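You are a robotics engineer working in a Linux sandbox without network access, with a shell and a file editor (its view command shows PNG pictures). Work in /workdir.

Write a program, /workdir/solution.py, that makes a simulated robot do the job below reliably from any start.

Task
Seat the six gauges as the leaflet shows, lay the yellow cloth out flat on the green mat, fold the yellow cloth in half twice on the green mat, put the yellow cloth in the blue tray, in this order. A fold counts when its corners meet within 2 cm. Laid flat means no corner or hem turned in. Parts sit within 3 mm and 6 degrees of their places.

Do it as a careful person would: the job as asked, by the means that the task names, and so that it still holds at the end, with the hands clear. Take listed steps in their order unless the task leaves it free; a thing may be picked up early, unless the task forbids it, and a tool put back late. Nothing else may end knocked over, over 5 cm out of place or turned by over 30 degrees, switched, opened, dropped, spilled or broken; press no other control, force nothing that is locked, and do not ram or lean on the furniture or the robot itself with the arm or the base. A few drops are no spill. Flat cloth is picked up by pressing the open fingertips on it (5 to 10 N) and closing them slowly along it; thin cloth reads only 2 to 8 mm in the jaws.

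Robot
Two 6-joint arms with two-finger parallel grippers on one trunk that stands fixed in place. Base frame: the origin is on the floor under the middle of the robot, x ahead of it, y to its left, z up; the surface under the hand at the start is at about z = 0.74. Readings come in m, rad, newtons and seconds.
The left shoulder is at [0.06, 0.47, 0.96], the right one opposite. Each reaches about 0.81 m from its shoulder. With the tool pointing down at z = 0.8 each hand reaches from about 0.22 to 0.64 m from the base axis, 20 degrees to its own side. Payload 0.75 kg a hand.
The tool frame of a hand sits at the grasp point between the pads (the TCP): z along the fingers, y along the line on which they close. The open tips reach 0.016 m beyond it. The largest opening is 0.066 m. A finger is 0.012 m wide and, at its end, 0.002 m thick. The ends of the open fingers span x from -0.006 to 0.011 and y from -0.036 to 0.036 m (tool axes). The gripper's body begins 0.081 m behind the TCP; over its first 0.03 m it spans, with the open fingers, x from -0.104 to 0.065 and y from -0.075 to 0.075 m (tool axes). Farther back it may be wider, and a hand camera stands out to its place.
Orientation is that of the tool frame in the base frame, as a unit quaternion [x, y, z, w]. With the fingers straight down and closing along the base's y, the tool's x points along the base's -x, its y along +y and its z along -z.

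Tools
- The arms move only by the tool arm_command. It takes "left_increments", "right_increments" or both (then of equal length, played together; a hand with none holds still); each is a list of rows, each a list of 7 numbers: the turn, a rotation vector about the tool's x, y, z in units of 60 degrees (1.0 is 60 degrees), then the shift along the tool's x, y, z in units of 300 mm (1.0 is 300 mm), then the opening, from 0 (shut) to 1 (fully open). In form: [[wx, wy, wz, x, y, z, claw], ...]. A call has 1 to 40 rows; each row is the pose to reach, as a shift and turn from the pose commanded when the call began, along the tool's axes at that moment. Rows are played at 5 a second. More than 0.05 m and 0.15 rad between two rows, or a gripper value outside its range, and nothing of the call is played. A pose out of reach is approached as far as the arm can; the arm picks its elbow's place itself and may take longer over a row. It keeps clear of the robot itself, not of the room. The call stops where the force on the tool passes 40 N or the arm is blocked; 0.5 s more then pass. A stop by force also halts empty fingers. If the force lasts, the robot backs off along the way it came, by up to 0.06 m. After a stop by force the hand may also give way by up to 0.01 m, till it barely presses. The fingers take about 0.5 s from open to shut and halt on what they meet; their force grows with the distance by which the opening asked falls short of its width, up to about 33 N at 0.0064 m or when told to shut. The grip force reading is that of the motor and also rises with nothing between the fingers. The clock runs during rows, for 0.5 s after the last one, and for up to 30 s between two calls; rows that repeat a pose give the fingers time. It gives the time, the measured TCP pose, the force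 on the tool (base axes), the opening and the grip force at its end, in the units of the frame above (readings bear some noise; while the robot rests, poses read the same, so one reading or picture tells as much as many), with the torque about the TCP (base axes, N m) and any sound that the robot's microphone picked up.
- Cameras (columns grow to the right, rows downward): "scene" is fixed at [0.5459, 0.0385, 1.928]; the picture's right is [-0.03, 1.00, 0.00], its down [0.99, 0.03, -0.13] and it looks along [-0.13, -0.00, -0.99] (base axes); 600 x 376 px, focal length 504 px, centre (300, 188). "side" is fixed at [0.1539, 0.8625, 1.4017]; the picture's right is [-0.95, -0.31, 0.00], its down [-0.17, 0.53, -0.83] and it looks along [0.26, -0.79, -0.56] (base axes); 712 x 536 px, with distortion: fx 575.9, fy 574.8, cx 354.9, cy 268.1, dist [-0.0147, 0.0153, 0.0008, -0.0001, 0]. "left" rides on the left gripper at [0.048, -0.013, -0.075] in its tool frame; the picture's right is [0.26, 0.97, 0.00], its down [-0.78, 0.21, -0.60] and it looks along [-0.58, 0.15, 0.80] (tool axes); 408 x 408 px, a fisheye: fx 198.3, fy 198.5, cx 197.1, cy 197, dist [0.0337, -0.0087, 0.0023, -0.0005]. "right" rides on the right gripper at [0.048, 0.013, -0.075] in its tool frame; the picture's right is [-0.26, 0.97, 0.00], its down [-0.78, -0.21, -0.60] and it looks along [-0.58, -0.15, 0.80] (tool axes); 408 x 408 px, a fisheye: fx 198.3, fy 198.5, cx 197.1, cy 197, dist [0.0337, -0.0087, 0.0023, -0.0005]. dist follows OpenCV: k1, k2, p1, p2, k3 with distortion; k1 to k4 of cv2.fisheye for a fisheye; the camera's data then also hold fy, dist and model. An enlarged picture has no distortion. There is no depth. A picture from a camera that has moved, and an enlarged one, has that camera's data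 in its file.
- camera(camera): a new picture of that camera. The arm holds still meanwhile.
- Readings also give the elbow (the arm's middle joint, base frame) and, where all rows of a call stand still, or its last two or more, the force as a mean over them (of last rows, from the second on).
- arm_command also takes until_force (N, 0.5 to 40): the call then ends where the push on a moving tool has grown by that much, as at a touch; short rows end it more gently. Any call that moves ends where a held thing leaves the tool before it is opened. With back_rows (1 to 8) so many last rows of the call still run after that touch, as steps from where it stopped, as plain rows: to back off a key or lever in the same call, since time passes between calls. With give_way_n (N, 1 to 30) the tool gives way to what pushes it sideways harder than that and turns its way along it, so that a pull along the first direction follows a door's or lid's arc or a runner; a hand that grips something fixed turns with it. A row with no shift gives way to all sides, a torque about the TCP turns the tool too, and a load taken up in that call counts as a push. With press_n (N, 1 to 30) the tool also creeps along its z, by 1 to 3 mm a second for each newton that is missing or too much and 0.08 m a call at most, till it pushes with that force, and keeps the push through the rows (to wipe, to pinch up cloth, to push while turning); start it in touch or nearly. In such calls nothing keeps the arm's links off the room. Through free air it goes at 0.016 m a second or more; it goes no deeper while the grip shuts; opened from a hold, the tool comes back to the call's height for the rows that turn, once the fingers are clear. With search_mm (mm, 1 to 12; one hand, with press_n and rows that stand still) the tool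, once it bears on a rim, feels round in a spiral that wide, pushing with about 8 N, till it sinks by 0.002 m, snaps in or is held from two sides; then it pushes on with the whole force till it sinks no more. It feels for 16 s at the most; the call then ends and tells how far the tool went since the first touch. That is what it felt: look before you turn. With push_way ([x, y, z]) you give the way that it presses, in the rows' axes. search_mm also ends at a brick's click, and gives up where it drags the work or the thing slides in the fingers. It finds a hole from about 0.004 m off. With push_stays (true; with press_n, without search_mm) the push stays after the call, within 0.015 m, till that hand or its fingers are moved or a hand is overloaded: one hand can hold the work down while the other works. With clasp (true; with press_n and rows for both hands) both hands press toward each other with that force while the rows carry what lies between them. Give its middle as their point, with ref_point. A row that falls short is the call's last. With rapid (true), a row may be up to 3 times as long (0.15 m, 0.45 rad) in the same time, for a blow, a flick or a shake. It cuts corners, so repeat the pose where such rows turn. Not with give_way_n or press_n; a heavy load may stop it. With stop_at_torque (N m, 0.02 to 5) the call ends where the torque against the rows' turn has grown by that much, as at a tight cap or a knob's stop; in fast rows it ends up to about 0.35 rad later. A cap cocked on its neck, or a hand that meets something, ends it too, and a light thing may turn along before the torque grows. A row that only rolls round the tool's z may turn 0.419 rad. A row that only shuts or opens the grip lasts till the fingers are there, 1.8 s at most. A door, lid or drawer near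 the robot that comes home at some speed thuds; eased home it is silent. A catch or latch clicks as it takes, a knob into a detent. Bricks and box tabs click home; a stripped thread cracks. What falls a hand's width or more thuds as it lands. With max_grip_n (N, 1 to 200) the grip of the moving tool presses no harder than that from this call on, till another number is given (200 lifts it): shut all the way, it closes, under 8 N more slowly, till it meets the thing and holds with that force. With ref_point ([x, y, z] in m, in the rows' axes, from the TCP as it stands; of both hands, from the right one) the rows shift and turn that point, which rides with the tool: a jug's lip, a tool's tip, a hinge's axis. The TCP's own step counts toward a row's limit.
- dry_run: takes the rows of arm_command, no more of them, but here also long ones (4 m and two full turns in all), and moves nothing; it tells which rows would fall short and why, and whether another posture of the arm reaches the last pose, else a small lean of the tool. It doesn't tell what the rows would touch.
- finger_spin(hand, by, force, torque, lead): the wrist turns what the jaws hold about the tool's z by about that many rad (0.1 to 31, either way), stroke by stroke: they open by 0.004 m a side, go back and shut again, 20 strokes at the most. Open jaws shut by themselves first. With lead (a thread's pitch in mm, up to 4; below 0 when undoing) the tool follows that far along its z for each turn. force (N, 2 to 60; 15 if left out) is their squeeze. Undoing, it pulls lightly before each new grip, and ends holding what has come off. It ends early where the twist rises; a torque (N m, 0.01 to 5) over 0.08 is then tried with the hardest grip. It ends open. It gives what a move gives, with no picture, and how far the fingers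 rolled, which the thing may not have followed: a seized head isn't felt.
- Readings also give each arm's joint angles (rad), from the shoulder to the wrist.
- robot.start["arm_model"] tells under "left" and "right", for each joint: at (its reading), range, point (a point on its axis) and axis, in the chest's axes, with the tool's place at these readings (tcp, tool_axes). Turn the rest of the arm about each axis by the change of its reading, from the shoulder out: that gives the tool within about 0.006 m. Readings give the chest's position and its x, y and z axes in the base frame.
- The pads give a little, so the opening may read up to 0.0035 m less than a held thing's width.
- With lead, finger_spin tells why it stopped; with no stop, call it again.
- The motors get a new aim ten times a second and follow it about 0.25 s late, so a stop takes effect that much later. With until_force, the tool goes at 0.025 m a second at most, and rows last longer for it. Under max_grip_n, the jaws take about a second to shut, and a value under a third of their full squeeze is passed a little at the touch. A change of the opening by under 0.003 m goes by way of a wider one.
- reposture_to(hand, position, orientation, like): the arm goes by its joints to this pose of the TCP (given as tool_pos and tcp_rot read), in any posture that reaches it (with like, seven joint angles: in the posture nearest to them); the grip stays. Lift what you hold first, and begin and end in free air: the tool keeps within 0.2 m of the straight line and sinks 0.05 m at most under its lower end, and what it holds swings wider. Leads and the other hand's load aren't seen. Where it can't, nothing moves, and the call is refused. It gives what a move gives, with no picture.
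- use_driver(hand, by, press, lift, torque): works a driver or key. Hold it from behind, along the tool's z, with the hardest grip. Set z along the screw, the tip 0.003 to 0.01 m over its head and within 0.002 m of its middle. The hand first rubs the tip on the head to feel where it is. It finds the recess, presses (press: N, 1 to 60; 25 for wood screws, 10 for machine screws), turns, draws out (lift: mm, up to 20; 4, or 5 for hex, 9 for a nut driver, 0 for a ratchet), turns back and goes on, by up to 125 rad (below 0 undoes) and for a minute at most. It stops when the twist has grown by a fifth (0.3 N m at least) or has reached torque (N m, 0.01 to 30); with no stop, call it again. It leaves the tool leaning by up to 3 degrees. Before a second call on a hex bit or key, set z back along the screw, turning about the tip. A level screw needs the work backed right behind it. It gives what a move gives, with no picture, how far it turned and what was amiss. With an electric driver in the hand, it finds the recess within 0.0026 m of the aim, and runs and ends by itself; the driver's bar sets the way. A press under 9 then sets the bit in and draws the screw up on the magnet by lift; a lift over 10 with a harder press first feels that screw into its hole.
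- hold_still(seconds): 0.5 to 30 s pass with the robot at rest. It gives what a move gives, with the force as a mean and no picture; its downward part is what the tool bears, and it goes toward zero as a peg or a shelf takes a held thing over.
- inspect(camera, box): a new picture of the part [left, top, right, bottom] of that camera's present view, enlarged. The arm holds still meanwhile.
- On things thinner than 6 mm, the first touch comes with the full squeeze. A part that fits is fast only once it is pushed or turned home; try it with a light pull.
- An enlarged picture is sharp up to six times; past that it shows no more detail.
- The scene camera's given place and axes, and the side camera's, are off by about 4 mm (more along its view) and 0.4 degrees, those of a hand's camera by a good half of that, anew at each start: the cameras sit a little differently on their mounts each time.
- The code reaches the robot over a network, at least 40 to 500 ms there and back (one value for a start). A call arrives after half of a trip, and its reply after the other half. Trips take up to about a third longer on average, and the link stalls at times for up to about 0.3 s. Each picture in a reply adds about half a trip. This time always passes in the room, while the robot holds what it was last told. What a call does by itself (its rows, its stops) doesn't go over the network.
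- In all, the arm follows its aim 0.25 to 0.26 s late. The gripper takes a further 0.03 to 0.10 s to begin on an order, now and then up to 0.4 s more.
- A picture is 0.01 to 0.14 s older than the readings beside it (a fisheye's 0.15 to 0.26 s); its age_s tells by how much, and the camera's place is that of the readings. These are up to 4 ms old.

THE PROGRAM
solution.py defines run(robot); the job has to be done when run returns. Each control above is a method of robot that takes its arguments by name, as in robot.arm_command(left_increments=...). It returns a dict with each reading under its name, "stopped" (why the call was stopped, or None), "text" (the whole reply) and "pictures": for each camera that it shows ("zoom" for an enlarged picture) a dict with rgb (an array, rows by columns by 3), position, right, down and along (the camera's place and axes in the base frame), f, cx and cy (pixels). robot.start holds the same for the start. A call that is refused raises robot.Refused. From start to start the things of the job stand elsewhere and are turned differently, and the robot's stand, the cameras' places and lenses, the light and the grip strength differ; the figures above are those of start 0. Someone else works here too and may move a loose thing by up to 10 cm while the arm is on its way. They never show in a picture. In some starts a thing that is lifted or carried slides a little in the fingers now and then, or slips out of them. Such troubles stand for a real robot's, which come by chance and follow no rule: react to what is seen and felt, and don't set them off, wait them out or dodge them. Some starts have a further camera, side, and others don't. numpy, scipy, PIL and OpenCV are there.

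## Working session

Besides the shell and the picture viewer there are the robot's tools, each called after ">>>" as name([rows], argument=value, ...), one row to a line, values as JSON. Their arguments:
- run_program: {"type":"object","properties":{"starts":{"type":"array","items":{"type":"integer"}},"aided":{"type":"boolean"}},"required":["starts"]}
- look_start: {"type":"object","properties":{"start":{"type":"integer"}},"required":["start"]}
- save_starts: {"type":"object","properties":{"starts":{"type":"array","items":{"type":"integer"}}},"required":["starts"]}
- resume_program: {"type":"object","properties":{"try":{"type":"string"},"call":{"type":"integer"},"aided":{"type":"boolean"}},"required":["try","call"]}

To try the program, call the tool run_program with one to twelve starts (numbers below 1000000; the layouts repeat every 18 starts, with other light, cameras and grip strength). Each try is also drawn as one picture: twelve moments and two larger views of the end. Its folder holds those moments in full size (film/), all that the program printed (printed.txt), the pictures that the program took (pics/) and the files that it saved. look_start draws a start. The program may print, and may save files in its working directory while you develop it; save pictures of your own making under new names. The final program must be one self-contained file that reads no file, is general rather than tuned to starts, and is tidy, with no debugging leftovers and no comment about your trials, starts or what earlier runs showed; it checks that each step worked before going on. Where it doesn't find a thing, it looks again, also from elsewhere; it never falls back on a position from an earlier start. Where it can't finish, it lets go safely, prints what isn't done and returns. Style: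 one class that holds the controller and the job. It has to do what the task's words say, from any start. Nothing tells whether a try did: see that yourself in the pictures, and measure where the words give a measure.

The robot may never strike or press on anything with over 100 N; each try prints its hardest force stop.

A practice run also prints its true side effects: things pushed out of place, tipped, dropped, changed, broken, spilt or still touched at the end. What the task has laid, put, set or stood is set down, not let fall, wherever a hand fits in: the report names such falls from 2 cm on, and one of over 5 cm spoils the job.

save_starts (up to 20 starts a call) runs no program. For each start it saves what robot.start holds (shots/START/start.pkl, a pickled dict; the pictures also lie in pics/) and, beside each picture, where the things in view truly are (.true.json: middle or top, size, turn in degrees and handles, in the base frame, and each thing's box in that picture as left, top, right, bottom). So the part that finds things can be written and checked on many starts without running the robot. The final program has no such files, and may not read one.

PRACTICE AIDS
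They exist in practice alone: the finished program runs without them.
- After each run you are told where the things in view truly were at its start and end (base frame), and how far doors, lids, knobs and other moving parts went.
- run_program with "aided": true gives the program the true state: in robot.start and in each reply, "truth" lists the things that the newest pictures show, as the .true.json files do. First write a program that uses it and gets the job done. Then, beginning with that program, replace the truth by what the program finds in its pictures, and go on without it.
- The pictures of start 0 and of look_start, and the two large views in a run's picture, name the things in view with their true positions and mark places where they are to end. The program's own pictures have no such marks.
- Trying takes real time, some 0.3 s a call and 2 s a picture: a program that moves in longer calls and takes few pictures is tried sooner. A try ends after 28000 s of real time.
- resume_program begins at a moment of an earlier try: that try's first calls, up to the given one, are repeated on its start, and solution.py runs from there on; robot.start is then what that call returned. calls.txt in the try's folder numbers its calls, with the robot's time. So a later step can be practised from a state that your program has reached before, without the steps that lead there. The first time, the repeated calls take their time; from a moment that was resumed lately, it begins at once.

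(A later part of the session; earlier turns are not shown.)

```bash
cd /workdir && cat src/p2_see.py src/p3_room.py
```

```text
    # ---------------------------------------------------------------- cameras

    def wrap_picture(self, raw, camera):
        """A picture with its colours balanced and its camera's data in one place."""
        axes = turn(turn_of(np.array([raw["right"], raw["down"], raw["along"]])))
        rgb = np.clip(raw["rgb"] * self.gain.get(camera, 1.0), 0, 255).astype(np.uint8)
        return {"rgb": rgb, "place": np.array(raw["position"], float), "axes": axes,
                "f": np.array([raw["f"], raw.get("fy", raw["f"])]), "centre": np.array([raw["cx"], raw["cy"]]) - 0.5,
                "fisheye": np.array(raw["dist"]) if raw.get("model") == "fisheye" else None}

    @staticmethod
    def project(picture, points):
        local = (np.asarray(points) - picture["place"]) @ picture["axes"].T
        if picture["fisheye"] is None:
            flat = local[..., :2] / np.maximum(local[..., 2:], 1e-3)
        else:
            angle = np.arctan2(length(local[..., :2]), local[..., 2])
            flat = unit(local[..., :2]) * (angle * np.polyval([*picture["fisheye"][::-1], 1], angle ** 2))[..., None]
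        return flat * picture["f"] + picture["centre"]

    @staticmethod
    def rays(picture, pixels):
        """Unit rays through pixels, in the camera's own axes."""
        flat = (np.asarray(pixels, float) - picture["centre"]) / picture["f"]
        if picture["fisheye"] is None:
            return unit(at(flat, 1.0))
        radius = angle = length(flat)
        for _ in range(4):
            angle = radius / np.polyval([*picture["fisheye"][::-1], 1], angle ** 2)
        return at(unit(flat) * np.sin(angle)[..., None], np.cos(angle))

    def on_plane(self, picture, pixels, z):
        rays = self.rays(picture, pixels) @ picture["axes"]
        return picture["place"] + rays * ((z - picture["place"][2]) / np.minimum(rays[..., 2], -1e-3))[..., None]

    def sample(self, picture, points, image=None):
        """What a picture shows at a grid of points, and which of them it shows."""
        image = picture["rgb"] if image is None else image
        pixels = self.project(picture, points).astype(np.float32)
        seen = ((pixels > 0.5) & (pixels < np.array(image.shape[1::-1]) - 1.5)).all(-1)
        if picture["fisheye"] is not None:
            seen &= length(pixels - picture["centre"]) < 215
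        return cv2.remap(image, pixels, None, cv2.INTER_LINEAR, borderMode=cv2.BORDER_REPLICATE), seen

    @staticmethod
    def plane(corner, shape, z, step=MAP_STEP):
        """A level grid of points: rows run along x, columns along y."""
        return at(np.asarray(corner)[:2] + step * np.moveaxis(np.indices(shape), 0, -1), z)

    def take(self, camera, points=None):
        """A new picture; with points, an enlarged one that shows them. Its pose is the best one known."""
        if points is None:
            picture = self.frames[camera] = self.wrap_picture(self.robot.camera(camera=camera)["pictures"][camera], camera)
        else:
            frame = self.frames[camera]
            if camera in HANDS:
                frame = dict(frame, **self.camera_pose(camera, *self.pose(camera)))
            size = np.array(frame["rgb"].shape[1::-1])
            pixels = self.project(frame, np.reshape(points, (-1, 3)))
            low = np.clip(pixels.min(0), 0, size - 24)
            picture = self.enlarge(camera, low, np.clip(pixels.max(0), low + 24, size))
        if camera in HANDS:
            picture["joints"] = self.picture_joints(camera, picture)
            picture.update(self.camera_pose(camera, *self.true_forward(camera, picture["joints"])[:2]))
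        elif self.scene_pose:
            picture.update(self.scene_pose)
        self.trace_picture(camera, picture)  #dbg
        return picture

    def enlarge(self, camera, low, high):
        reply = self.robot.inspect(camera=camera, box=[*map(float, low), *map(float, high)])
        return self.wrap_picture(reply["pictures"]["zoom"], camera)

    def picture_joints(self, hand, picture):
        """The joint readings that belong to a hand camera's stated pose."""
        axes = picture["axes"].T @ self.mount[hand]["turn"]
        place = picture["place"] - axes @ self.mount[hand]["place"]
        return self.inverse(hand, place, axes, self.read_joints(hand), true=False)

    def camera_pose(self, hand, place, axes):
        mount = self.mount[hand]
        return {"place": place + axes @ (mount["place"] + mount["shift"]), "axes": mount["turn"] @ axes.T}

    def tool_pose(self, hand, picture):
        mount = self.mount[hand]
        axes = picture["axes"].T @ mount["turn"]
        return picture["place"] - axes @ (mount["place"] + mount["shift"]), axes

    # ---------------------------------------------------------------- colours

    @staticmethod
    def tints(rgb, sigma=0.8):
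        """Redness, yellowness and lightness as logarithms, so that shade leaves the first two alone."""
        log = np.log(blur(rgb, sigma).astype(np.float32) + 6)
        return log[..., 0] - log[..., 1], log[..., 1] - log[..., 2], log[..., 1]

    def is_mat(self, rgb):
        red, yellow, light = self.tints(rgb)
        return (red < -0.2) & (yellow > 0.04) & (yellow < 0.5) & (light > 3.3)

    def is_wood(self, rgb):
        red, yellow, light = self.tints(rgb)
        return (red > 0.07) & (red < 0.33) & (yellow > 0.14) & (yellow < 0.62) & (light > 4.3)

    def is_bench(self, rgb, margin):
        bare = cv2.morphologyEx((self.is_mat(rgb) | self.is_wood(rgb)).astype(np.uint8), cv2.MORPH_CLOSE, disc(margin + 1))
        return cv2.erode(cv2.morphologyEx(bare, cv2.MORPH_OPEN, disc(margin + 2)), disc(margin))

    def balance(self, camera):
        """Sets a camera's colour gains so that the mat has its known colour."""
        self.gain.pop(camera, None)
        picture = self.take(camera)
        mat = cv2.erode(largest_blob(self.is_mat(picture["rgb"])).astype(np.uint8), disc(3)) > 0
        if mat.sum() < 500:
            raise Trouble(f"the {camera} camera does not show the green mat")
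        self.gain[camera] = MAT_COLOUR / np.median(picture["rgb"][mat], axis=0)
        picture["rgb"] = np.clip(picture["rgb"] * self.gain[camera], 0, 255).astype(np.uint8)
        return picture

    # ---------------------------------------------------------------- the map of the bench

    def mosaic(self, pictures, points):
        image = np.zeros((*points.shape[:2], 3), np.uint8)
        for picture in pictures:
            part, seen = self.sample(picture, points)
            image[seen] = part[seen]
        return image

    def take_tiles(self, low, high):
        """Enlarged overhead pictures that cover a part of the bench at about the map's fineness."""
        frame = self.frames["scene"]
        full = np.array(frame["rgb"].shape[1::-1])
        size = full / min(6.0, (frame["place"][2] - TABLE_Z) / frame["f"][0] / MAP_STEP)
        shape = np.ceil((np.asarray(high) - low) / 0.02).astype(int) + 1
        pixels = self.project(frame, self.plane(low, shape, TABLE_Z, 0.02)).reshape(-1, 2)
        pixels = pixels[((pixels > 0) & (pixels < full)).all(1)]
        tiles = []
        while len(pixels) > 3:
            top = pixels[:, 1].min() - 2
            corner = np.array([pixels[pixels[:, 1] < top + size[1] - 2, 0].min() - 2, top])
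            corner = np.clip(corner, 0, full - size)
            tiles.append(dict(self.enlarge("scene", corner, corner + size), **self.scene_pose))
            pixels = pixels[~((pixels >= corner) & (pixels <= corner + size)).all(1)]
        return tiles

    def find_mat(self, pictures):
        """The mat's middle and turn, and points on its edges with the side that each belongs to."""
        points = self.plane(MAP_ORIGIN, MAP_SHAPE, MAT_Z)
        image = self.mosaic(pictures, points)
        mask = largest_blob(cv2.morphologyEx(self.is_mat(image).astype(np.uint8), cv2.MORPH_OPEN, disc(4)))
        if mask.sum() * MAP_STEP ** 2 < 0.05:
            raise Trouble("the green mat is not in view")
        middle, _, angle = cv2.minAreaRect(outline_of(mask).astype(np.float32))
        middle, angle = MAP_ORIGIN + np.array(middle) * MAP_STEP, wrap(angle, 90)
        colour = blur(image.astype(np.float32), 0.7)
        excess = colour[..., 0] - colour[..., 1]
        offsets, edges = np.arange(-14, 14.1, 0.25) * 1e-3, []
        for side in range(4):
            out, along = way(angle + 90 * side), way(angle + 90 * side + 90)
            for slide in np.linspace(-0.17, 0.17, 35):
                line = middle + slide * along + (MAT_SIZE[side % 2] / 2 + offsets[:, None]) * out
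                values = ndimage.map_coordinates(excess, ((line - MAP_ORIGIN) / MAP_STEP).T, order=1)
                inner, outer = values[:12].mean(), values[-12:].mean()
                if inner < -20 and outer > 15:
                    edges.append((side, line[np.argmax(values > (inner + outer) / 2)]))
        return middle, angle, edges

    def survey(self):
        """Maps the bench; the mat's known size corrects the overhead camera's pose."""
        self.park(*HANDS)
        frame = self.balance("scene")
        self.scene_pose = {"place": frame["place"], "axes": frame["axes"]}
        middle = self.find_mat([frame])[0]
        tiles = self.take_tiles(middle + [-0.23, -0.52], middle + [0.21, 0.62])
        middle, angle, edges = self.find_mat([frame] + tiles)
        sides = np.array([side for side, _ in edges])
        pixels = self.project(frame, at([point for _, point in edges], MAT_Z))

        def posed(change):
            return {"place": frame["place"] + change[:3], "axes": frame["axes"] @ turn(change[3:6])}

        def misses(change):
            points = self.on_plane(dict(frame, **posed(change)), pixels, MAT_Z)[:, :2] - middle - change[6:8]
            gaps = (points * way(angle + change[8] + 90 * sides).T).sum(1) - MAT_SIZE[sides % 2] / 2
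            return np.r_[gaps / 0.001, change[:6] / [0.004, 0.004, 0.012, 0.007, 0.007, 0.007]]

        change = optimize.least_squares(misses, np.zeros(9), loss="soft_l1", x_scale=0.01).x
        self.scene_pose = posed(change)
        self.mat, self.mat_yaw = middle + change[6:8], angle + change[8]
        self.log("survey", change, self.mat, self.mat_yaw, len(tiles))  #dbg
        for picture in [frame] + tiles:
            picture.update(self.scene_pose)
        grid = self.plane(MAP_ORIGIN, MAP_SHAPE, TABLE_Z)
        self.mat_mask = self.on_mat(grid).astype(np.uint8)
        grid[..., 2] += (MAT_Z - TABLE_Z) * cv2.dilate(self.mat_mask, disc(3))
        self.tiles = [frame] + tiles
        image = self.mosaic(self.tiles, grid)
        image = np.dstack([image, 255 * self.is_bench(image, 3)]).astype(np.uint8)
        self.map = [image, blur(image, 1.5), blur(image, 4)]

    def on_mat(self, points, margin=0.0):
        local = (np.asarray(points)[..., :2] - self.mat) @ np.array([way(self.mat_yaw), way(self.mat_yaw + 90)]).T
        return (np.abs(local) < MAT_SIZE / 2 - margin).all(-1)

    def ground(self, point):
        return MAT_Z if self.on_mat(point) else TABLE_Z

    # ---------------------------------------------------------------- where a hand truly is

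    def map_view(self, place, axes, rays, pixel_angle):
        """The map as a camera would see it, which pixels show bare bench, and their distances."""
        world = rays @ axes.astype(np.float32)
        sink = np.minimum(world[..., 2], -0.02)

        def hit(z):
            distance = ((z - place[2]) / sink).astype(np.float32)
            cell = (place[:2] - MAP_ORIGIN).astype(np.float32) + distance[..., None] * world[..., :2]
            return distance, np.ascontiguousarray(cell[..., ::-1] / np.float32(MAP_STEP))

        (near, near_cell), (far, far_cell) = hit(MAT_Z), hit(TABLE_Z)
        raised = (cv2.remap(self.mat_mask, near_cell, None, cv2.INTER_NEAREST)
                  | cv2.remap(self.mat_mask, far_cell, None, cv2.INTER_NEAREST)) > 0
        distance, cell = np.where(raised, near, far), np.where(raised[..., None], near_cell, far_cell)
        footprint = distance * pixel_angle / np.sqrt(-sink) / MAP_STEP
        image = cv2.remap(self.map[0], cell, None, cv2.INTER_LINEAR)
        for least, level in zip((2.5, 7), self.map[1:]):
            image = np.where((footprint > least)[..., None], cv2.remap(level, cell, None, cv2.INTER_LINEAR), image)
        return image[..., :3], (image[..., 3] > 200) & (sink < -0.15), distance

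    @staticmethod
    def texture(rgb, mask, fine, coarse):
        """Band-passed lightness and redness of a picture's masked part, with even contrast."""
        log = np.log(rgb.astype(np.float32) + 8)
        layers = np.dstack([log[..., 0] + log[..., 1], 2 * (log[..., 0] - log[..., 1])]) * mask[..., None]
        weights = [blur(mask, sigma)[..., None] + 1e-4 for sigma in (fine, coarse)]
        layers = blur(layers, fine) / weights[0] - blur(layers, coarse) / weights[1]
        return layers / np.sqrt(blur((layers ** 2).sum(-1) * mask, coarse)[..., None] / weights[1] + 0.03 ** 2)

    def match_map(self, picture, rough):
        """Aligns a hand camera's picture with the map: its pose, the likeness and the pose's covariance."""
        place, axes = picture["place"], picture["axes"]
        bench = 255 * self.is_bench(picture["rgb"], 2)
        prior = np.diag(1 / np.repeat([0.02, 0.08] if rough else [0.003, 0.012], 3) ** 2)
        levels = [(4, 3, 12, 6), (4, 1.2, 5, 5)] * rough + [(2, 1.5, 6, 2), (2, 1, 4, 3), (1, 1, 4, 3)]
        for step, fine, coarse, rounds in levels:
            size = (picture["rgb"].shape[1] // step, picture["rgb"].shape[0] // step)
            pixels = np.moveaxis(np.indices(size[::-1]), 0, -1)[..., ::-1] * step + (step - 1) / 2
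            rays = self.rays(picture, pixels).astype(np.float32)
            image = cv2.resize(picture["rgb"], size, interpolation=cv2.INTER_AREA)
            bare = cv2.resize(bench, size, interpolation=cv2.INTER_AREA) > 200
            slopes = [slope / (slope ** 2).sum(-1, keepdims=True) for slope in np.gradient(rays, axis=(0, 1))]
            for _ in range(rounds):
                view, known, distance = self.map_view(place, axes, rays, step / picture["f"][0])
                mask = (known & bare).astype(np.float32)
                seen, mapped = self.texture(image, mask, fine, coarse), self.texture(view, mask, fine, coarse)
                used = cv2.erode(mask, disc(1)) > 0
                if used.sum() * step ** 2 < 3000:
                    return picture["place"], picture["axes"], 0.0, None
                edges = np.gradient((seen + mapped) / 2, axis=(0, 1))
                pull = sum(edge[used][..., None] * slope[used][:, None] for edge, slope in zip(edges, slopes))
                effect = np.concatenate([pull / distance[used][:, None, None], np.cross(rays[used][:, None], pull)], -1)
                effect, miss = effect.reshape(-1, 6), (seen - mapped)[used].ravel()
                both, one, other = (blur((a * b).sum(-1) * mask, coarse)[used]
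                                    for a, b in ((seen, mapped), (seen, seen), (mapped, mapped)))
                trust = 0.1 + np.clip(both / np.sqrt(one * other + 1e-6), 0, 1) ** 2 if step < 4 else 1 + 0 * both
                weighted = effect.T * (np.repeat(trust, 2) / (1 + miss ** 2) / (30 * fine ** 2))
                information = weighted @ effect + prior
                drift = np.r_[axes @ (place - picture["place"]), turn_of(picture["axes"] @ axes.T)]
                change = np.linalg.solve(information, weighted @ miss - prior @ drift)
                place, axes = place + change[:3] @ axes, turn(-change[3:]) @ axes
        likeness = (seen * mapped)[used].sum() / np.sqrt((seen ** 2)[used].sum() * (mapped ** 2)[used].sum())
        return place, axes, likeness, np.linalg.inv(information)

    def locate(self, hand, picture=None, rough=False):
        """A hand camera's picture with its measured pose; the measurement also calibrates the arm."""
        picture = picture or self.take(hand)
        place, axes, likeness, covariance = self.match_map(picture, rough)
        picture["located"] = bool(likeness > (0.5 if rough else 0.3))
        self.log("locate", hand, round(likeness, 2), (place - picture["place"]) * 1e3, np.degrees(turn_of(axes.T @ picture["axes"])))  #dbg
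        if picture["located"]:
            picture.update(place=place, axes=axes)
            tool = self.tool_pose(hand, picture)
            carry = np.kron(np.eye(2), axes.T)
            carry[:3, 3:] = np.cross(axes, tool[0] - place).T
            noise = carry @ covariance @ carry.T + np.diag(np.repeat([0.0006, 0.002], 3) ** 2)
            for _ in range(1 + rough):
                self.learn_pose(hand, picture["joints"], *tool, noise * (1 + rough))
        return picture

    def find_fingertips(self, hand, picture):
        """Corrects the hand camera's place on the gripper by where it sees the open fingers' tips."""
        place, axes = self.tool_pose(hand, picture)
        tips = np.array([[TIP_CORNER, side * self.opening(hand) / 2, TIP_LENGTH - 0.001] for side in (-1, 1)])
        light = picture["rgb"].max(-1).astype(np.float32)
        found = []
        for tip in tips:
            guess, ahead = self.project(picture, place + (tip + [[0, 0, 0], [0.005, -0.1 * tip[1], 0]]) @ axes.T)
            pixels = guess + np.moveaxis(np.indices((145, 145)), 0, -1) * 0.25 - 18
            values = cv2.remap(light, pixels.astype(np.float32), None, cv2.INTER_CUBIC)
            dark, bright = np.percentile(values, [8, 70])
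            if bright < dark + 40:
                return
            finger = pixels[largest_blob(values < (dark + bright) / 2)]
            found.append(finger[np.argmax(finger @ unit(ahead - guess))])

        def misses(shift):
            moved = dict(picture, place=place + axes @ (self.mount[hand]["place"] + shift))
            return np.r_[(self.project(moved, place + tips @ axes.T) - found).ravel(), shift / 0.004]

        fit = optimize.least_squares(misses, np.zeros(3), x_scale=0.001)
        self.log("tips", hand, fit.x * 1e3, fit.fun)  #dbg
        if np.abs(fit.fun[:4]).max() < 2.5 and length(fit.x) < 0.012:
            self.mount[hand]["shift"] = fit.x

    def calibrate(self):
        """Looks at the bench from several poses with both hands to learn their errors."""
        views = [(-0.1, 0.14, 0.99, 0, 0), (-0.12, 0.3, 0.93, 25, 0), (0.04, 0.25, 0.94, -10, 25), (-0.1, 0.17, 0.92, -25, 15)]
        located = dict.fromkeys(HANDS, 0)
        for x, y, z, yaw, pitch in views:
            routes = {}
            for hand in HANDS:
                place = at(self.mat + [x, y * SIDE[hand]], z)
                axes = self.easy_axes(hand, place, self.bearing(hand, place) + yaw * SIDE[hand], pitch)
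                routes[hand] = {"to": place, "axes": axes, "claw": 1.0}
            self.move(pace=0.045, rest=2, **routes)
            for hand in HANDS:
                picture = None
                if hand not in self.gain:
                    picture = self.balance(hand)
                    self.find_fingertips(hand, picture)
                located[hand] += self.locate(hand, picture, rough=located[hand] < 3)["located"]
        if min(located.values()) < 2:
            raise Trouble("the hands cannot find their place over the bench")

    # ---------------------------------------------------------------- keeping clear

    @staticmethod
    def gripper_shape(opening):
        """Points on the gripper's outside, in tool axes."""
        def block(x, y, z, counts):
            return list(itertools.product(*(np.linspace(*span, count) for span, count in zip((x, y, z), counts))))

        points = (block((-0.035, 0.035), (-0.075, 0.075), (-0.072, -0.105), (5, 9, 2))
                  + block((0.03, 0.062), (-0.025, 0.025), (-0.066, -0.09), (3, 4, 2))
                  + block((-0.11, -0.03), (-0.025, 0.025), (-0.095, -0.14), (5, 3, 2))
                  + block((-0.035, 0.035), (-0.035, 0.035), (-0.12, -0.22), (3, 3, 4)))
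        for z in np.linspace(TIP_LENGTH, -0.065, 9):
            flare = min(1.0, (TIP_LENGTH - z) / 0.061)
            for side in (-1, 1):
                points += block((-0.005 - 0.018 * flare, 0.009 + 0.018 * flare),
                                (side * opening / 2, side * (opening / 2 + 0.003 + 0.027 * flare)), (z, z), (4, 3, 1))
        return np.array(points)

    def clearance(self, place, axes, opening, posts):
        """The least gap between the gripper and upright posts, each given as (x, y, radius, top)."""
        points, posts = place + self.gripper_shape(opening) @ axes.T, np.reshape(posts, (-1, 4))
        posts = posts[length(posts[:, :2] - place[:2]) < 0.25]
        points = points[points[:, 2] < posts[:, 3].max(initial=0) + 0.03]
        beside = length(points[:, None, :2] - posts[:, :2]) - posts[:, 2]
        above = points[:, 2:] - posts[:, 3]
        return np.where((beside > 0) & (above > 0), np.hypot(beside, above), np.maximum(beside, above)).min(initial=0.03)

    def hand_gap(self, poses):
        """The least gap between the two grippers at these poses."""
        one, other = (place + self.gripper_shape(0.05)[::2] @ axes.T for place, axes in poses)
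        return length(one[:, None] - other).min()

    def leaning(self, hand, place, yaw, least=0):
        """A tool orientation that leans only as far as reach demands and keeps the heading yaw."""
        bearing = self.bearing(hand, place)
        pitch = self.least_pitch(hand, np.asarray(place) + UP * 0.012, bearing, most=100)
        if pitch is None:
            raise Trouble(f"the {hand} hand cannot reach {np.round(place, 2)}")
        roll = np.clip(wrap(yaw - bearing), -120, 120)
        return tool_axes(bearing, max(pitch, least)) @ turn([0, 0, -np.radians(roll)])

    @staticmethod
    def tips_to(point, axes, **more):
        """A waypoint that brings the fingertips, rather than the grasp point, to a point."""
        return {"to": np.asarray(point) - axes @ TIPS, "axes": axes, **more}

    def tips(self, hand):
        place, axes = self.goal[hand]
        return place + axes @ TIPS

    def press_down(self, hand, force, **more):
        push = {"press_n": force, "push_way": (-UP @ self.goal[hand][1]).tolist(), **more}
        self.move(rest=0, options=push, **{hand: {"rows": 5}})

    def lift_off(self, hand, height):
        """Lifts a hand after pressing, which has shifted the motors' aim by an unknown amount."""
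        self.move(pace=0.012, **{hand: {"by": UP * height}})
        place, axes = self.aim[hand]
        self.aim[hand] = place + UP * (self.pose(hand)[0] - self.goal[hand][0]), axes

    def reach_over(self, hand, place, axes, claw):
        """Brings a hand down to a pose from above."""
        now, now_axes = self.goal[hand]
        route = [{"to": at(now, max(now[2], 0.88)), "claw": claw}] if now[2] < 0.88 and length((place - now)[:2]) > 0.05 else []
        if length((place - now)[:2]) > 0.05:
            route.append({"to": at(place, max(place[2], 0.89)), "axes": axes, "claw": claw})
        self.move(**{hand: route + [{"to": place, "axes": axes, "claw": claw}]})

    def let_go(self, *hands):
        self.move(rest=1, **{hand: {"claw": 0.5} for hand in hands})
        self.move(pace=0.02, rest=0, **{hand: {"by": UP * 0.06} for hand in hands})
```

```bash
cd /workdir && cat src/p5_cloth.py src/dbg.py; cat go.sh build.py lg.sh
```

```text
#BEGIN CONSTANTS
CLOTH_SIDE = 0.30
PINCH_OPENING = 0.05
HELD_CLOTH = 0.0009
HANG_Z = 1.07
TRAY_TOP = 0.77
TRAY_SIDE = 0.208
CORNER_WEIGHTS = [1.43, -0.39, -0.62, 0.6, 0.1, -0.69, -0.12, -1.7]
#END CONSTANTS
    # ---------------------------------------------------------------- seeing the cloth

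    def find_tray(self, picture):
        """Finds the blue tray, and lists all that stands around the mat as upright posts."""
        points = self.plane(self.mat + [-0.16, -0.62], (200, 220), TRAY_TOP, 0.002)
        red, yellow, light = self.tints(self.mosaic([picture], points))
        labels, count = ndimage.label(cv2.morphologyEx(((yellow < -0.25) & (red < -0.15)).astype(np.uint8), cv2.MORPH_OPEN, disc(1)))
        boxes = [cv2.minAreaRect(points[labels == label][:, :2].astype(np.float32)) for label in range(1, count + 1)]
        boxes = [box for box in boxes if np.abs(np.array(box[1]) - TRAY_SIDE).max() < 0.025]
        if not boxes:
            raise Trouble("the blue tray is not in view")
        self.tray = np.array(boxes[0][0]), wrap(boxes[0][2], 90)
        rim = [self.tray[0] + TRAY_SIDE * (way(angle) / 2 + slide * way(angle + 90))
               for angle in self.tray[1] + np.arange(0, 360, 90) for slide in np.linspace(-0.5, 0.5, 20)]
        self.around = np.vstack([self.posts(), [(*point, 0.003, TRAY_TOP) for point in rim]])
        self.log("tray", *self.tray, boxes[0][1])  #dbg

    def cloth_mask(self, image, points):
        red, yellow, light = self.tints(image)
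        sure = (yellow > 0.6) & (red > 0.05) & (red < 0.45) & (light > 3.3)
        likely = sure | (self.on_mat(points, 0.006) & (red > -0.1) & (yellow > 0.2))
        sure = largest_blob(cv2.morphologyEx(sure.astype(np.uint8), cv2.MORPH_OPEN, disc(2)))
        labels = ndimage.label(cv2.morphologyEx(likely.astype(np.uint8), cv2.MORPH_OPEN, disc(1)))[0]
        return ndimage.binary_fill_holes(np.isin(labels, labels[sure]) & (labels > 0))

    def look_at_cloth(self):
        """The cloth from above, with both hands out of the way."""
        self.park(*HANDS)
        frame = self.take("scene")
        with contextlib.suppress(Trouble):
            self.find_tray(frame)
        points = self.plane(MAP_ORIGIN, np.array(MAP_SHAPE) // 3, MAT_Z, 3 * MAP_STEP)
        near = np.abs(points[..., :2] - self.mat - [-0.03, -0.15]) < [0.26, 0.5]
        mask = self.cloth_mask(self.mosaic([frame], points) * near.all(-1, keepdims=True), points)
        if mask.sum() * (3 * MAP_STEP) ** 2 < 0.004:
            raise Trouble("the yellow cloth is not in view")
        low, high = points[mask][:, :2].min(0) - 0.03, points[mask][:, :2].max(0) + 0.03
        points = self.plane(low, ((high - low) / MAP_STEP).astype(int), MAT_Z + 0.002)
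        image = self.mosaic([frame] + self.take_tiles(low + 0.02, high - 0.02), points)
        cloth = {"image": image, "origin": low, "mask": self.cloth_mask(image, points)}
        cloth["outline"] = low + MAP_STEP * self.smooth_outline(cloth["mask"])
        cloth["middle"] = points[cloth["mask"]][:, :2].mean(0)
        cloth["area"] = cloth["mask"].sum() * MAP_STEP ** 2
        self.dump("cloth", cloth=cloth, truth=self.truth("yellow cloth"), mat=self.mat)  #dbg
        return cloth

    @staticmethod
    def smooth_outline(mask):
        """A mask's outline in cells, anticlockwise and evenly spaced."""
        outline = ndimage.gaussian_filter1d(outline_of(mask), 1.0, axis=0, mode="wrap")
        if (outline[:, 0] * np.roll(outline[:, 1], -1) - outline[:, 1] * np.roll(outline[:, 0], -1)).sum() < 0:
            outline = outline[::-1]
        outline = np.vstack([outline, outline[:1]])
        run = np.r_[0, np.cumsum(length(np.diff(outline, axis=0)))]
        return np.stack([np.interp(np.arange(0, run[-1] - 0.5), run, column) for column in outline.T], 1)

    def find_tips(self, cloth):
        """The points of the cloth's outline, each with the odds that it is one of the cloth's own corners."""
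        outline = self.smooth_outline(cloth["mask"])
        red, _, light = self.tints(cloth["image"], 1.0)
        inside = cv2.erode(cloth["mask"].astype(np.uint8), disc(6)) > 0
        stripes = np.clip(red - np.median(red[cloth["mask"]]) - 0.03, 0, 0.05) / 0.05
        creases = length(np.stack(np.gradient(blur(light, 1.0)), -1))

        def bend(reach):
            ahead, behind = np.roll(outline, -reach, 0) - outline, outline - np.roll(outline, reach, 0)
            return np.degrees(np.arctan2(behind[:, 0] * ahead[:, 1] - behind[:, 1] * ahead[:, 0], (ahead * behind).sum(1)))

        bends = {reach: bend(reach) for reach in (5, 12, 25, 45)}
        peak = bends[5] + bends[12] + bends[25]
        cells = np.moveaxis(np.indices(inside.shape), 0, -1)
        tips = []
        for index in np.flatnonzero((peak == ndimage.maximum_filter1d(peak, 41, mode="wrap")) & (peak > 70)):
            tip = outline[index]
            sides = [outline[(index + sign * np.arange(4, 41)) % len(outline)] - tip for sign in (1, -1)]
            ways = [unit(side[20] - side[0]) for side in sides]
            inward = heading(ways[0]) + (heading(ways[1]) - heading(ways[0])) % 360 / 2
            along = (cells - tip) @ np.array([way(inward - 45), way(inward + 45)]).T
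            cell = inside & (along.max(-1) < 58) & (along.min(-1) > -10)
            near = cell & (along.max(-1) < 40)
            crooked = sum(np.std(side @ [-straight[1], straight[0]]) for side, straight in zip(sides, ways))
            features = [min(bends[5][index], 75) / 30, abs(bends[12][index] - 88) / 30, max(0, 85 - bends[25][index]) / 30,
                        max(0, bends[25][index] - 95) / 30, np.log(crooked + 0.5),
                        np.sqrt(stripes[cell].mean()) * 5 if cell.any() else 1,
                        np.log(creases[near].mean() * 100 + 0.3) if near.any() else 1, 1.0]
            tips.append({"at": cloth["origin"] + MAP_STEP * tip, "index": index, "inward": inward, "sharp": bends[25][index] > 60,
                         "features": features,  #dbg
                         "odds": 1 / (1 + np.exp(-np.dot(features, CORNER_WEIGHTS)))})
        return tips

    # ---------------------------------------------------------------- handling the cloth

    def plan_pinch(self, hand, point, across):
        """The best way to pinch at a point, closing along one of the headings across: cost, heading and pose."""
        bearing, plans = self.bearing(hand, point), []
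        for yaw in bearing + np.arange(-100, 101, 5):
            skew = min(abs(wrap(yaw + 90 - wanted, 180)) + extra for wanted, extra in across)
            plans.append((skew + 0.03 * abs(yaw - bearing), yaw))
        best = np.inf, None, None
        for cost, yaw in sorted(plans):
            for pitch in range(14, 45, 3):
                total = cost + 0.3 * pitch + max(0, pitch - 35)
                if total >= best[0]:
                    break
                pose = self.tips_to(at(point, self.ground(point)), tool_axes(yaw, pitch))
                distance, bend = self.stretch(hand, pose["to"], pose["axes"])
                if (0.26 < distance < 0.565 and 0.4 < bend < 2
                        and self.clearance(pose["to"], pose["axes"], PINCH_OPENING, self.around) > 0.006):
                    best = total, yaw, pose
        return best

    def pinch(self, hand, pose, opening=PINCH_OPENING, lift=0.025):
        """Presses the open fingertips on the cloth and closes them slowly. Returns whether they hold it."""
        self.reach_over(hand, pose["to"] + UP * 0.035, pose["axes"], opening / MAX_OPENING)
        self.locate(hand)
        self.before_pinch(hand, pose)  #dbg
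        self.trim(hand)
        self.move(pace=0.012, **{hand: {"to": pose["to"] + UP * 0.005}})
        self.press_down(hand, 6)
        try:
            self.move(rest=0, **{hand: {"claw": 0, "rows": 3}})
        except Trouble:
            self.move(rest=0, **{hand: {"claw": 0}})
        self.lift_off(hand, lift)
        self.log("PINCH", hand, self.opening(hand), self.reading[hand + "_finger_force"])  #dbg
        return self.holds_cloth(hand)

    def holds_cloth(self, hand):
        return self.opening(hand) > HELD_CLOTH

    def trail(self, hand, yaw):
        """Lets the cloth hang from one hand, then draws it out across the mat toward that hand's side."""
        side, route = SIDE[hand], []
        end = 0.13 if hand == "left" else 0.17
        for y, z, x in ((None, 0.95, None), (None, 1.17, None), (-0.14, 1.17, -0.05), (-0.13, 1.08, -0.05),
                        (-0.03, 0.92, -0.05), (0.08, 0.8, -0.06), (end, 0.765, -0.07)):
            point = self.tips(hand) if y is None else self.mat + [x, y * side]
            point = at(point, z)
            while self.least_pitch(hand, point + UP * 0.012, self.bearing(hand, point), most=85) is None:
                point[:2] -= 0.01 * way(self.bearing(hand, point))
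            route.append(self.tips_to(point, self.leaning(hand, point, yaw)))
        self.move(pace=0.035, rest=3, **{hand: route[:3]})
        self.move(pace=0.03, **{hand: route[3:]})
        self.let_go(hand)

    def abreast(self, points, span, yaws, turns=None):
        """Routes for both hands, side by side or turned from that, whose middle passes through points."""
        routes = {hand: [] for hand in HANDS}
        for hand, (point, turned) in itertools.product(HANDS, zip(points, turns or [0] * len(points))):
            point = point + at(way(90 + turned), 0) * SIDE[hand] * span / 2
            routes[hand].append(self.tips_to(point, self.leaning(hand, point, yaws[hand] + turned)))
        return routes

    def span(self):
        left, right = (place + axes @ TIPS for place, axes in map(self.pose, HANDS))
        return length(left - right)

    def tauten(self, middle, span, yaws):
        """Parts the hands until the cloth between them is taut. Returns the span at which it just is."""
        spans = [self.span()]
        while span < CLOTH_SIDE + 0.01:
            span += 0.012
            self.move(**self.abreast([middle], span, yaws))
            spans.append(self.span())
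            if len(spans) > 2 and spans[-1] - spans[-2] < 0.006 and span - spans[-1] > 0.012:
                break
        self.log("TAUT", span, np.array(spans))  #dbg
        return spans[-1]
    # debugging aids (not in the final build)
    def log(self, *a):
        if not hasattr(self, "_f"):
            import time; self._f = open("log.txt", "w"); self._t = time.time(); self._np = 0; self._calls = []
        import time
        fmt = lambda v: np.array2string(np.asarray(v, float), precision=4 if np.abs(v).max() < 1.5 else 1, suppress_small=True, max_line_width=300).replace("\n", "") if isinstance(v, np.ndarray) and v.size else (f"{v:.4g}" if isinstance(v, (float, np.floating)) else str(v))
        self._f.write(f"[c{self.robot._n} t{self.reading['time_s']:.0f} w{time.time() - self._t:.0f}] " + " ".join(" ".join(fmt(v).split()) for v in a) + "\n"); self._f.flush()

    def trace_call(self, rows, options):
        r = self.reading
        import pickle
        with open("calls.pkl", "ab") as f:
            for h in rows: pickle.dump(dict(h=h, aim=self.inverse(h, *self.aim[h], self.read_joints(h), true=False), q=self.read_joints(h), J=self.forward(h, self.read_joints(h))[2], F=r[h + "_ft_force"], T=r[h + "_torque"], opt=options, stopped=r["stopped"]), f)
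        extra = [l for l in r["text"].split("\n") if not l.startswith(("time_s", "left_", "right_", "chest", "left joints", "right joints", "stops so far"))]
        self.log("  mv", len(next(iter(rows.values()))), *[f"{h[0]}:{np.round(self.pose(h)[0], 3).tolist()} e{np.round((self.pose(h)[0] - self.goal[h][0]) * 1e3, 1).tolist()} F{np.round(r[h + '_ft_force']).astype(int).tolist()} w{self.opening(h) * 1e3:.1f} g{r[h + '_finger_force']}".replace(", ", ",") for h in rows], *([options] if options else []), *extra)

    def trace_picture(self, camera, picture):
        pass

    def dump(self, name, **data):
        import pickle
        self.log("dump", name)
        pickle.dump(data, open(f"d_{self.robot._n:04d}_{name}.pkl", "wb"))

    def save_state(self, name):
        import pickle
        pickle.dump({k: v for k, v in self.__dict__.items() if k not in ("robot", "_f", "_t", "_np", "_calls")}, open(f"state_{name}.pkl", "wb"))
        self.log("STATE", name)

    def truth(self, name):
        for t in self.robot._last.get("truth", []):
            if t["name"] == name: return t


    def before_pinch(self, hand, pose):
        t = self.truth("yellow cloth")
        if t:
            p = pose["to"] + pose["axes"] @ TIPS; k = np.array(t["own_corners"]); c = k[length(k - p).argmin()]
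            self.log("corner-from-pinch", hand, (c - p) * 1e3)
#!/bin/bash
cd /workdir; cat exp/common.py exp/$1.py > tmp/e.py; python3 build.py tmp/e.py; python3 -m py_compile solution.py
"""build.py [final | experiment.py]"""
import sys,glob,re,os
os.chdir('/workdir')
arg=sys.argv[1] if len(sys.argv)>1 else None
parts=[open(f).read() for f in sorted(glob.glob('src/p*.py'))]
consts=''; inits=''
for i,p in enumerate(parts):
    m=re.search(r'#BEGIN CONSTANTS\n(.*?)#END CONSTANTS\n',p,re.S)
    if m: consts+='\n'+m.group(1); p=p.replace(m.group(0),'')
    parts[i]=p
src=''.join(parts).replace('#CONSTANTS\n',consts).replace('        #INIT\n',open('src/init.txt').read())
if arg=='final':
    src='\n'.join(l for l in src.split('\n') if '#dbg' not in l).rstrip()+'\n\n\ndef run(robot):\n    Job(robot).run()\n'
    open('solution.py','w').write(src)
else:
    src+=open('src/dbg.py').read()+'''
class Spy:
    def __init__(s,r): s.r=r; s.start=r.start; s.Refused=r.Refused; s._n=0; s._last=r.start
    def __getattr__(s,k):
        def f(**kw):
            s._n+=1; o=getattr(s.r,k)(**kw)
            if 'truth' in o: s._last=o
            return o
        return f
def restore(robot,path):
    import pickle
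    j=Job.__new__(Job); j.__dict__.update(pickle.load(open(path,'rb'))); j.robot=Spy(robot)
    j.seated=[BYNAME[g[0]] for g in getattr(j,'seated',[])]
    for k in ('places',): setattr(j,k,{BYNAME[g[0]]:v for g,v in getattr(j,k,{}).items()})
    j.__dict__.setdefault('offset',{h:np.zeros(3) for h in HANDS})
    return j
BYNAME={g.name:g for g in GAUGES}
import copyreg; copyreg.pickle(Gauge,lambda g:(tuple,(tuple(g),)))
cv2.setNumThreads(1)
'''
    open('dev.py','w').write(src)
    open('solution.py','w').write(src+(open(arg).read() if arg else 'def run(robot):\n    Job(Spy(robot)).run()\n'))
#!/bin/bash
# lg.sh [start] : log of newest run
cd /workdir; d=$(ls -d runs/*_start${1:-*} | tail -1); cut -c1-${W:-200} $d/log.txt | tr -s ' '
```

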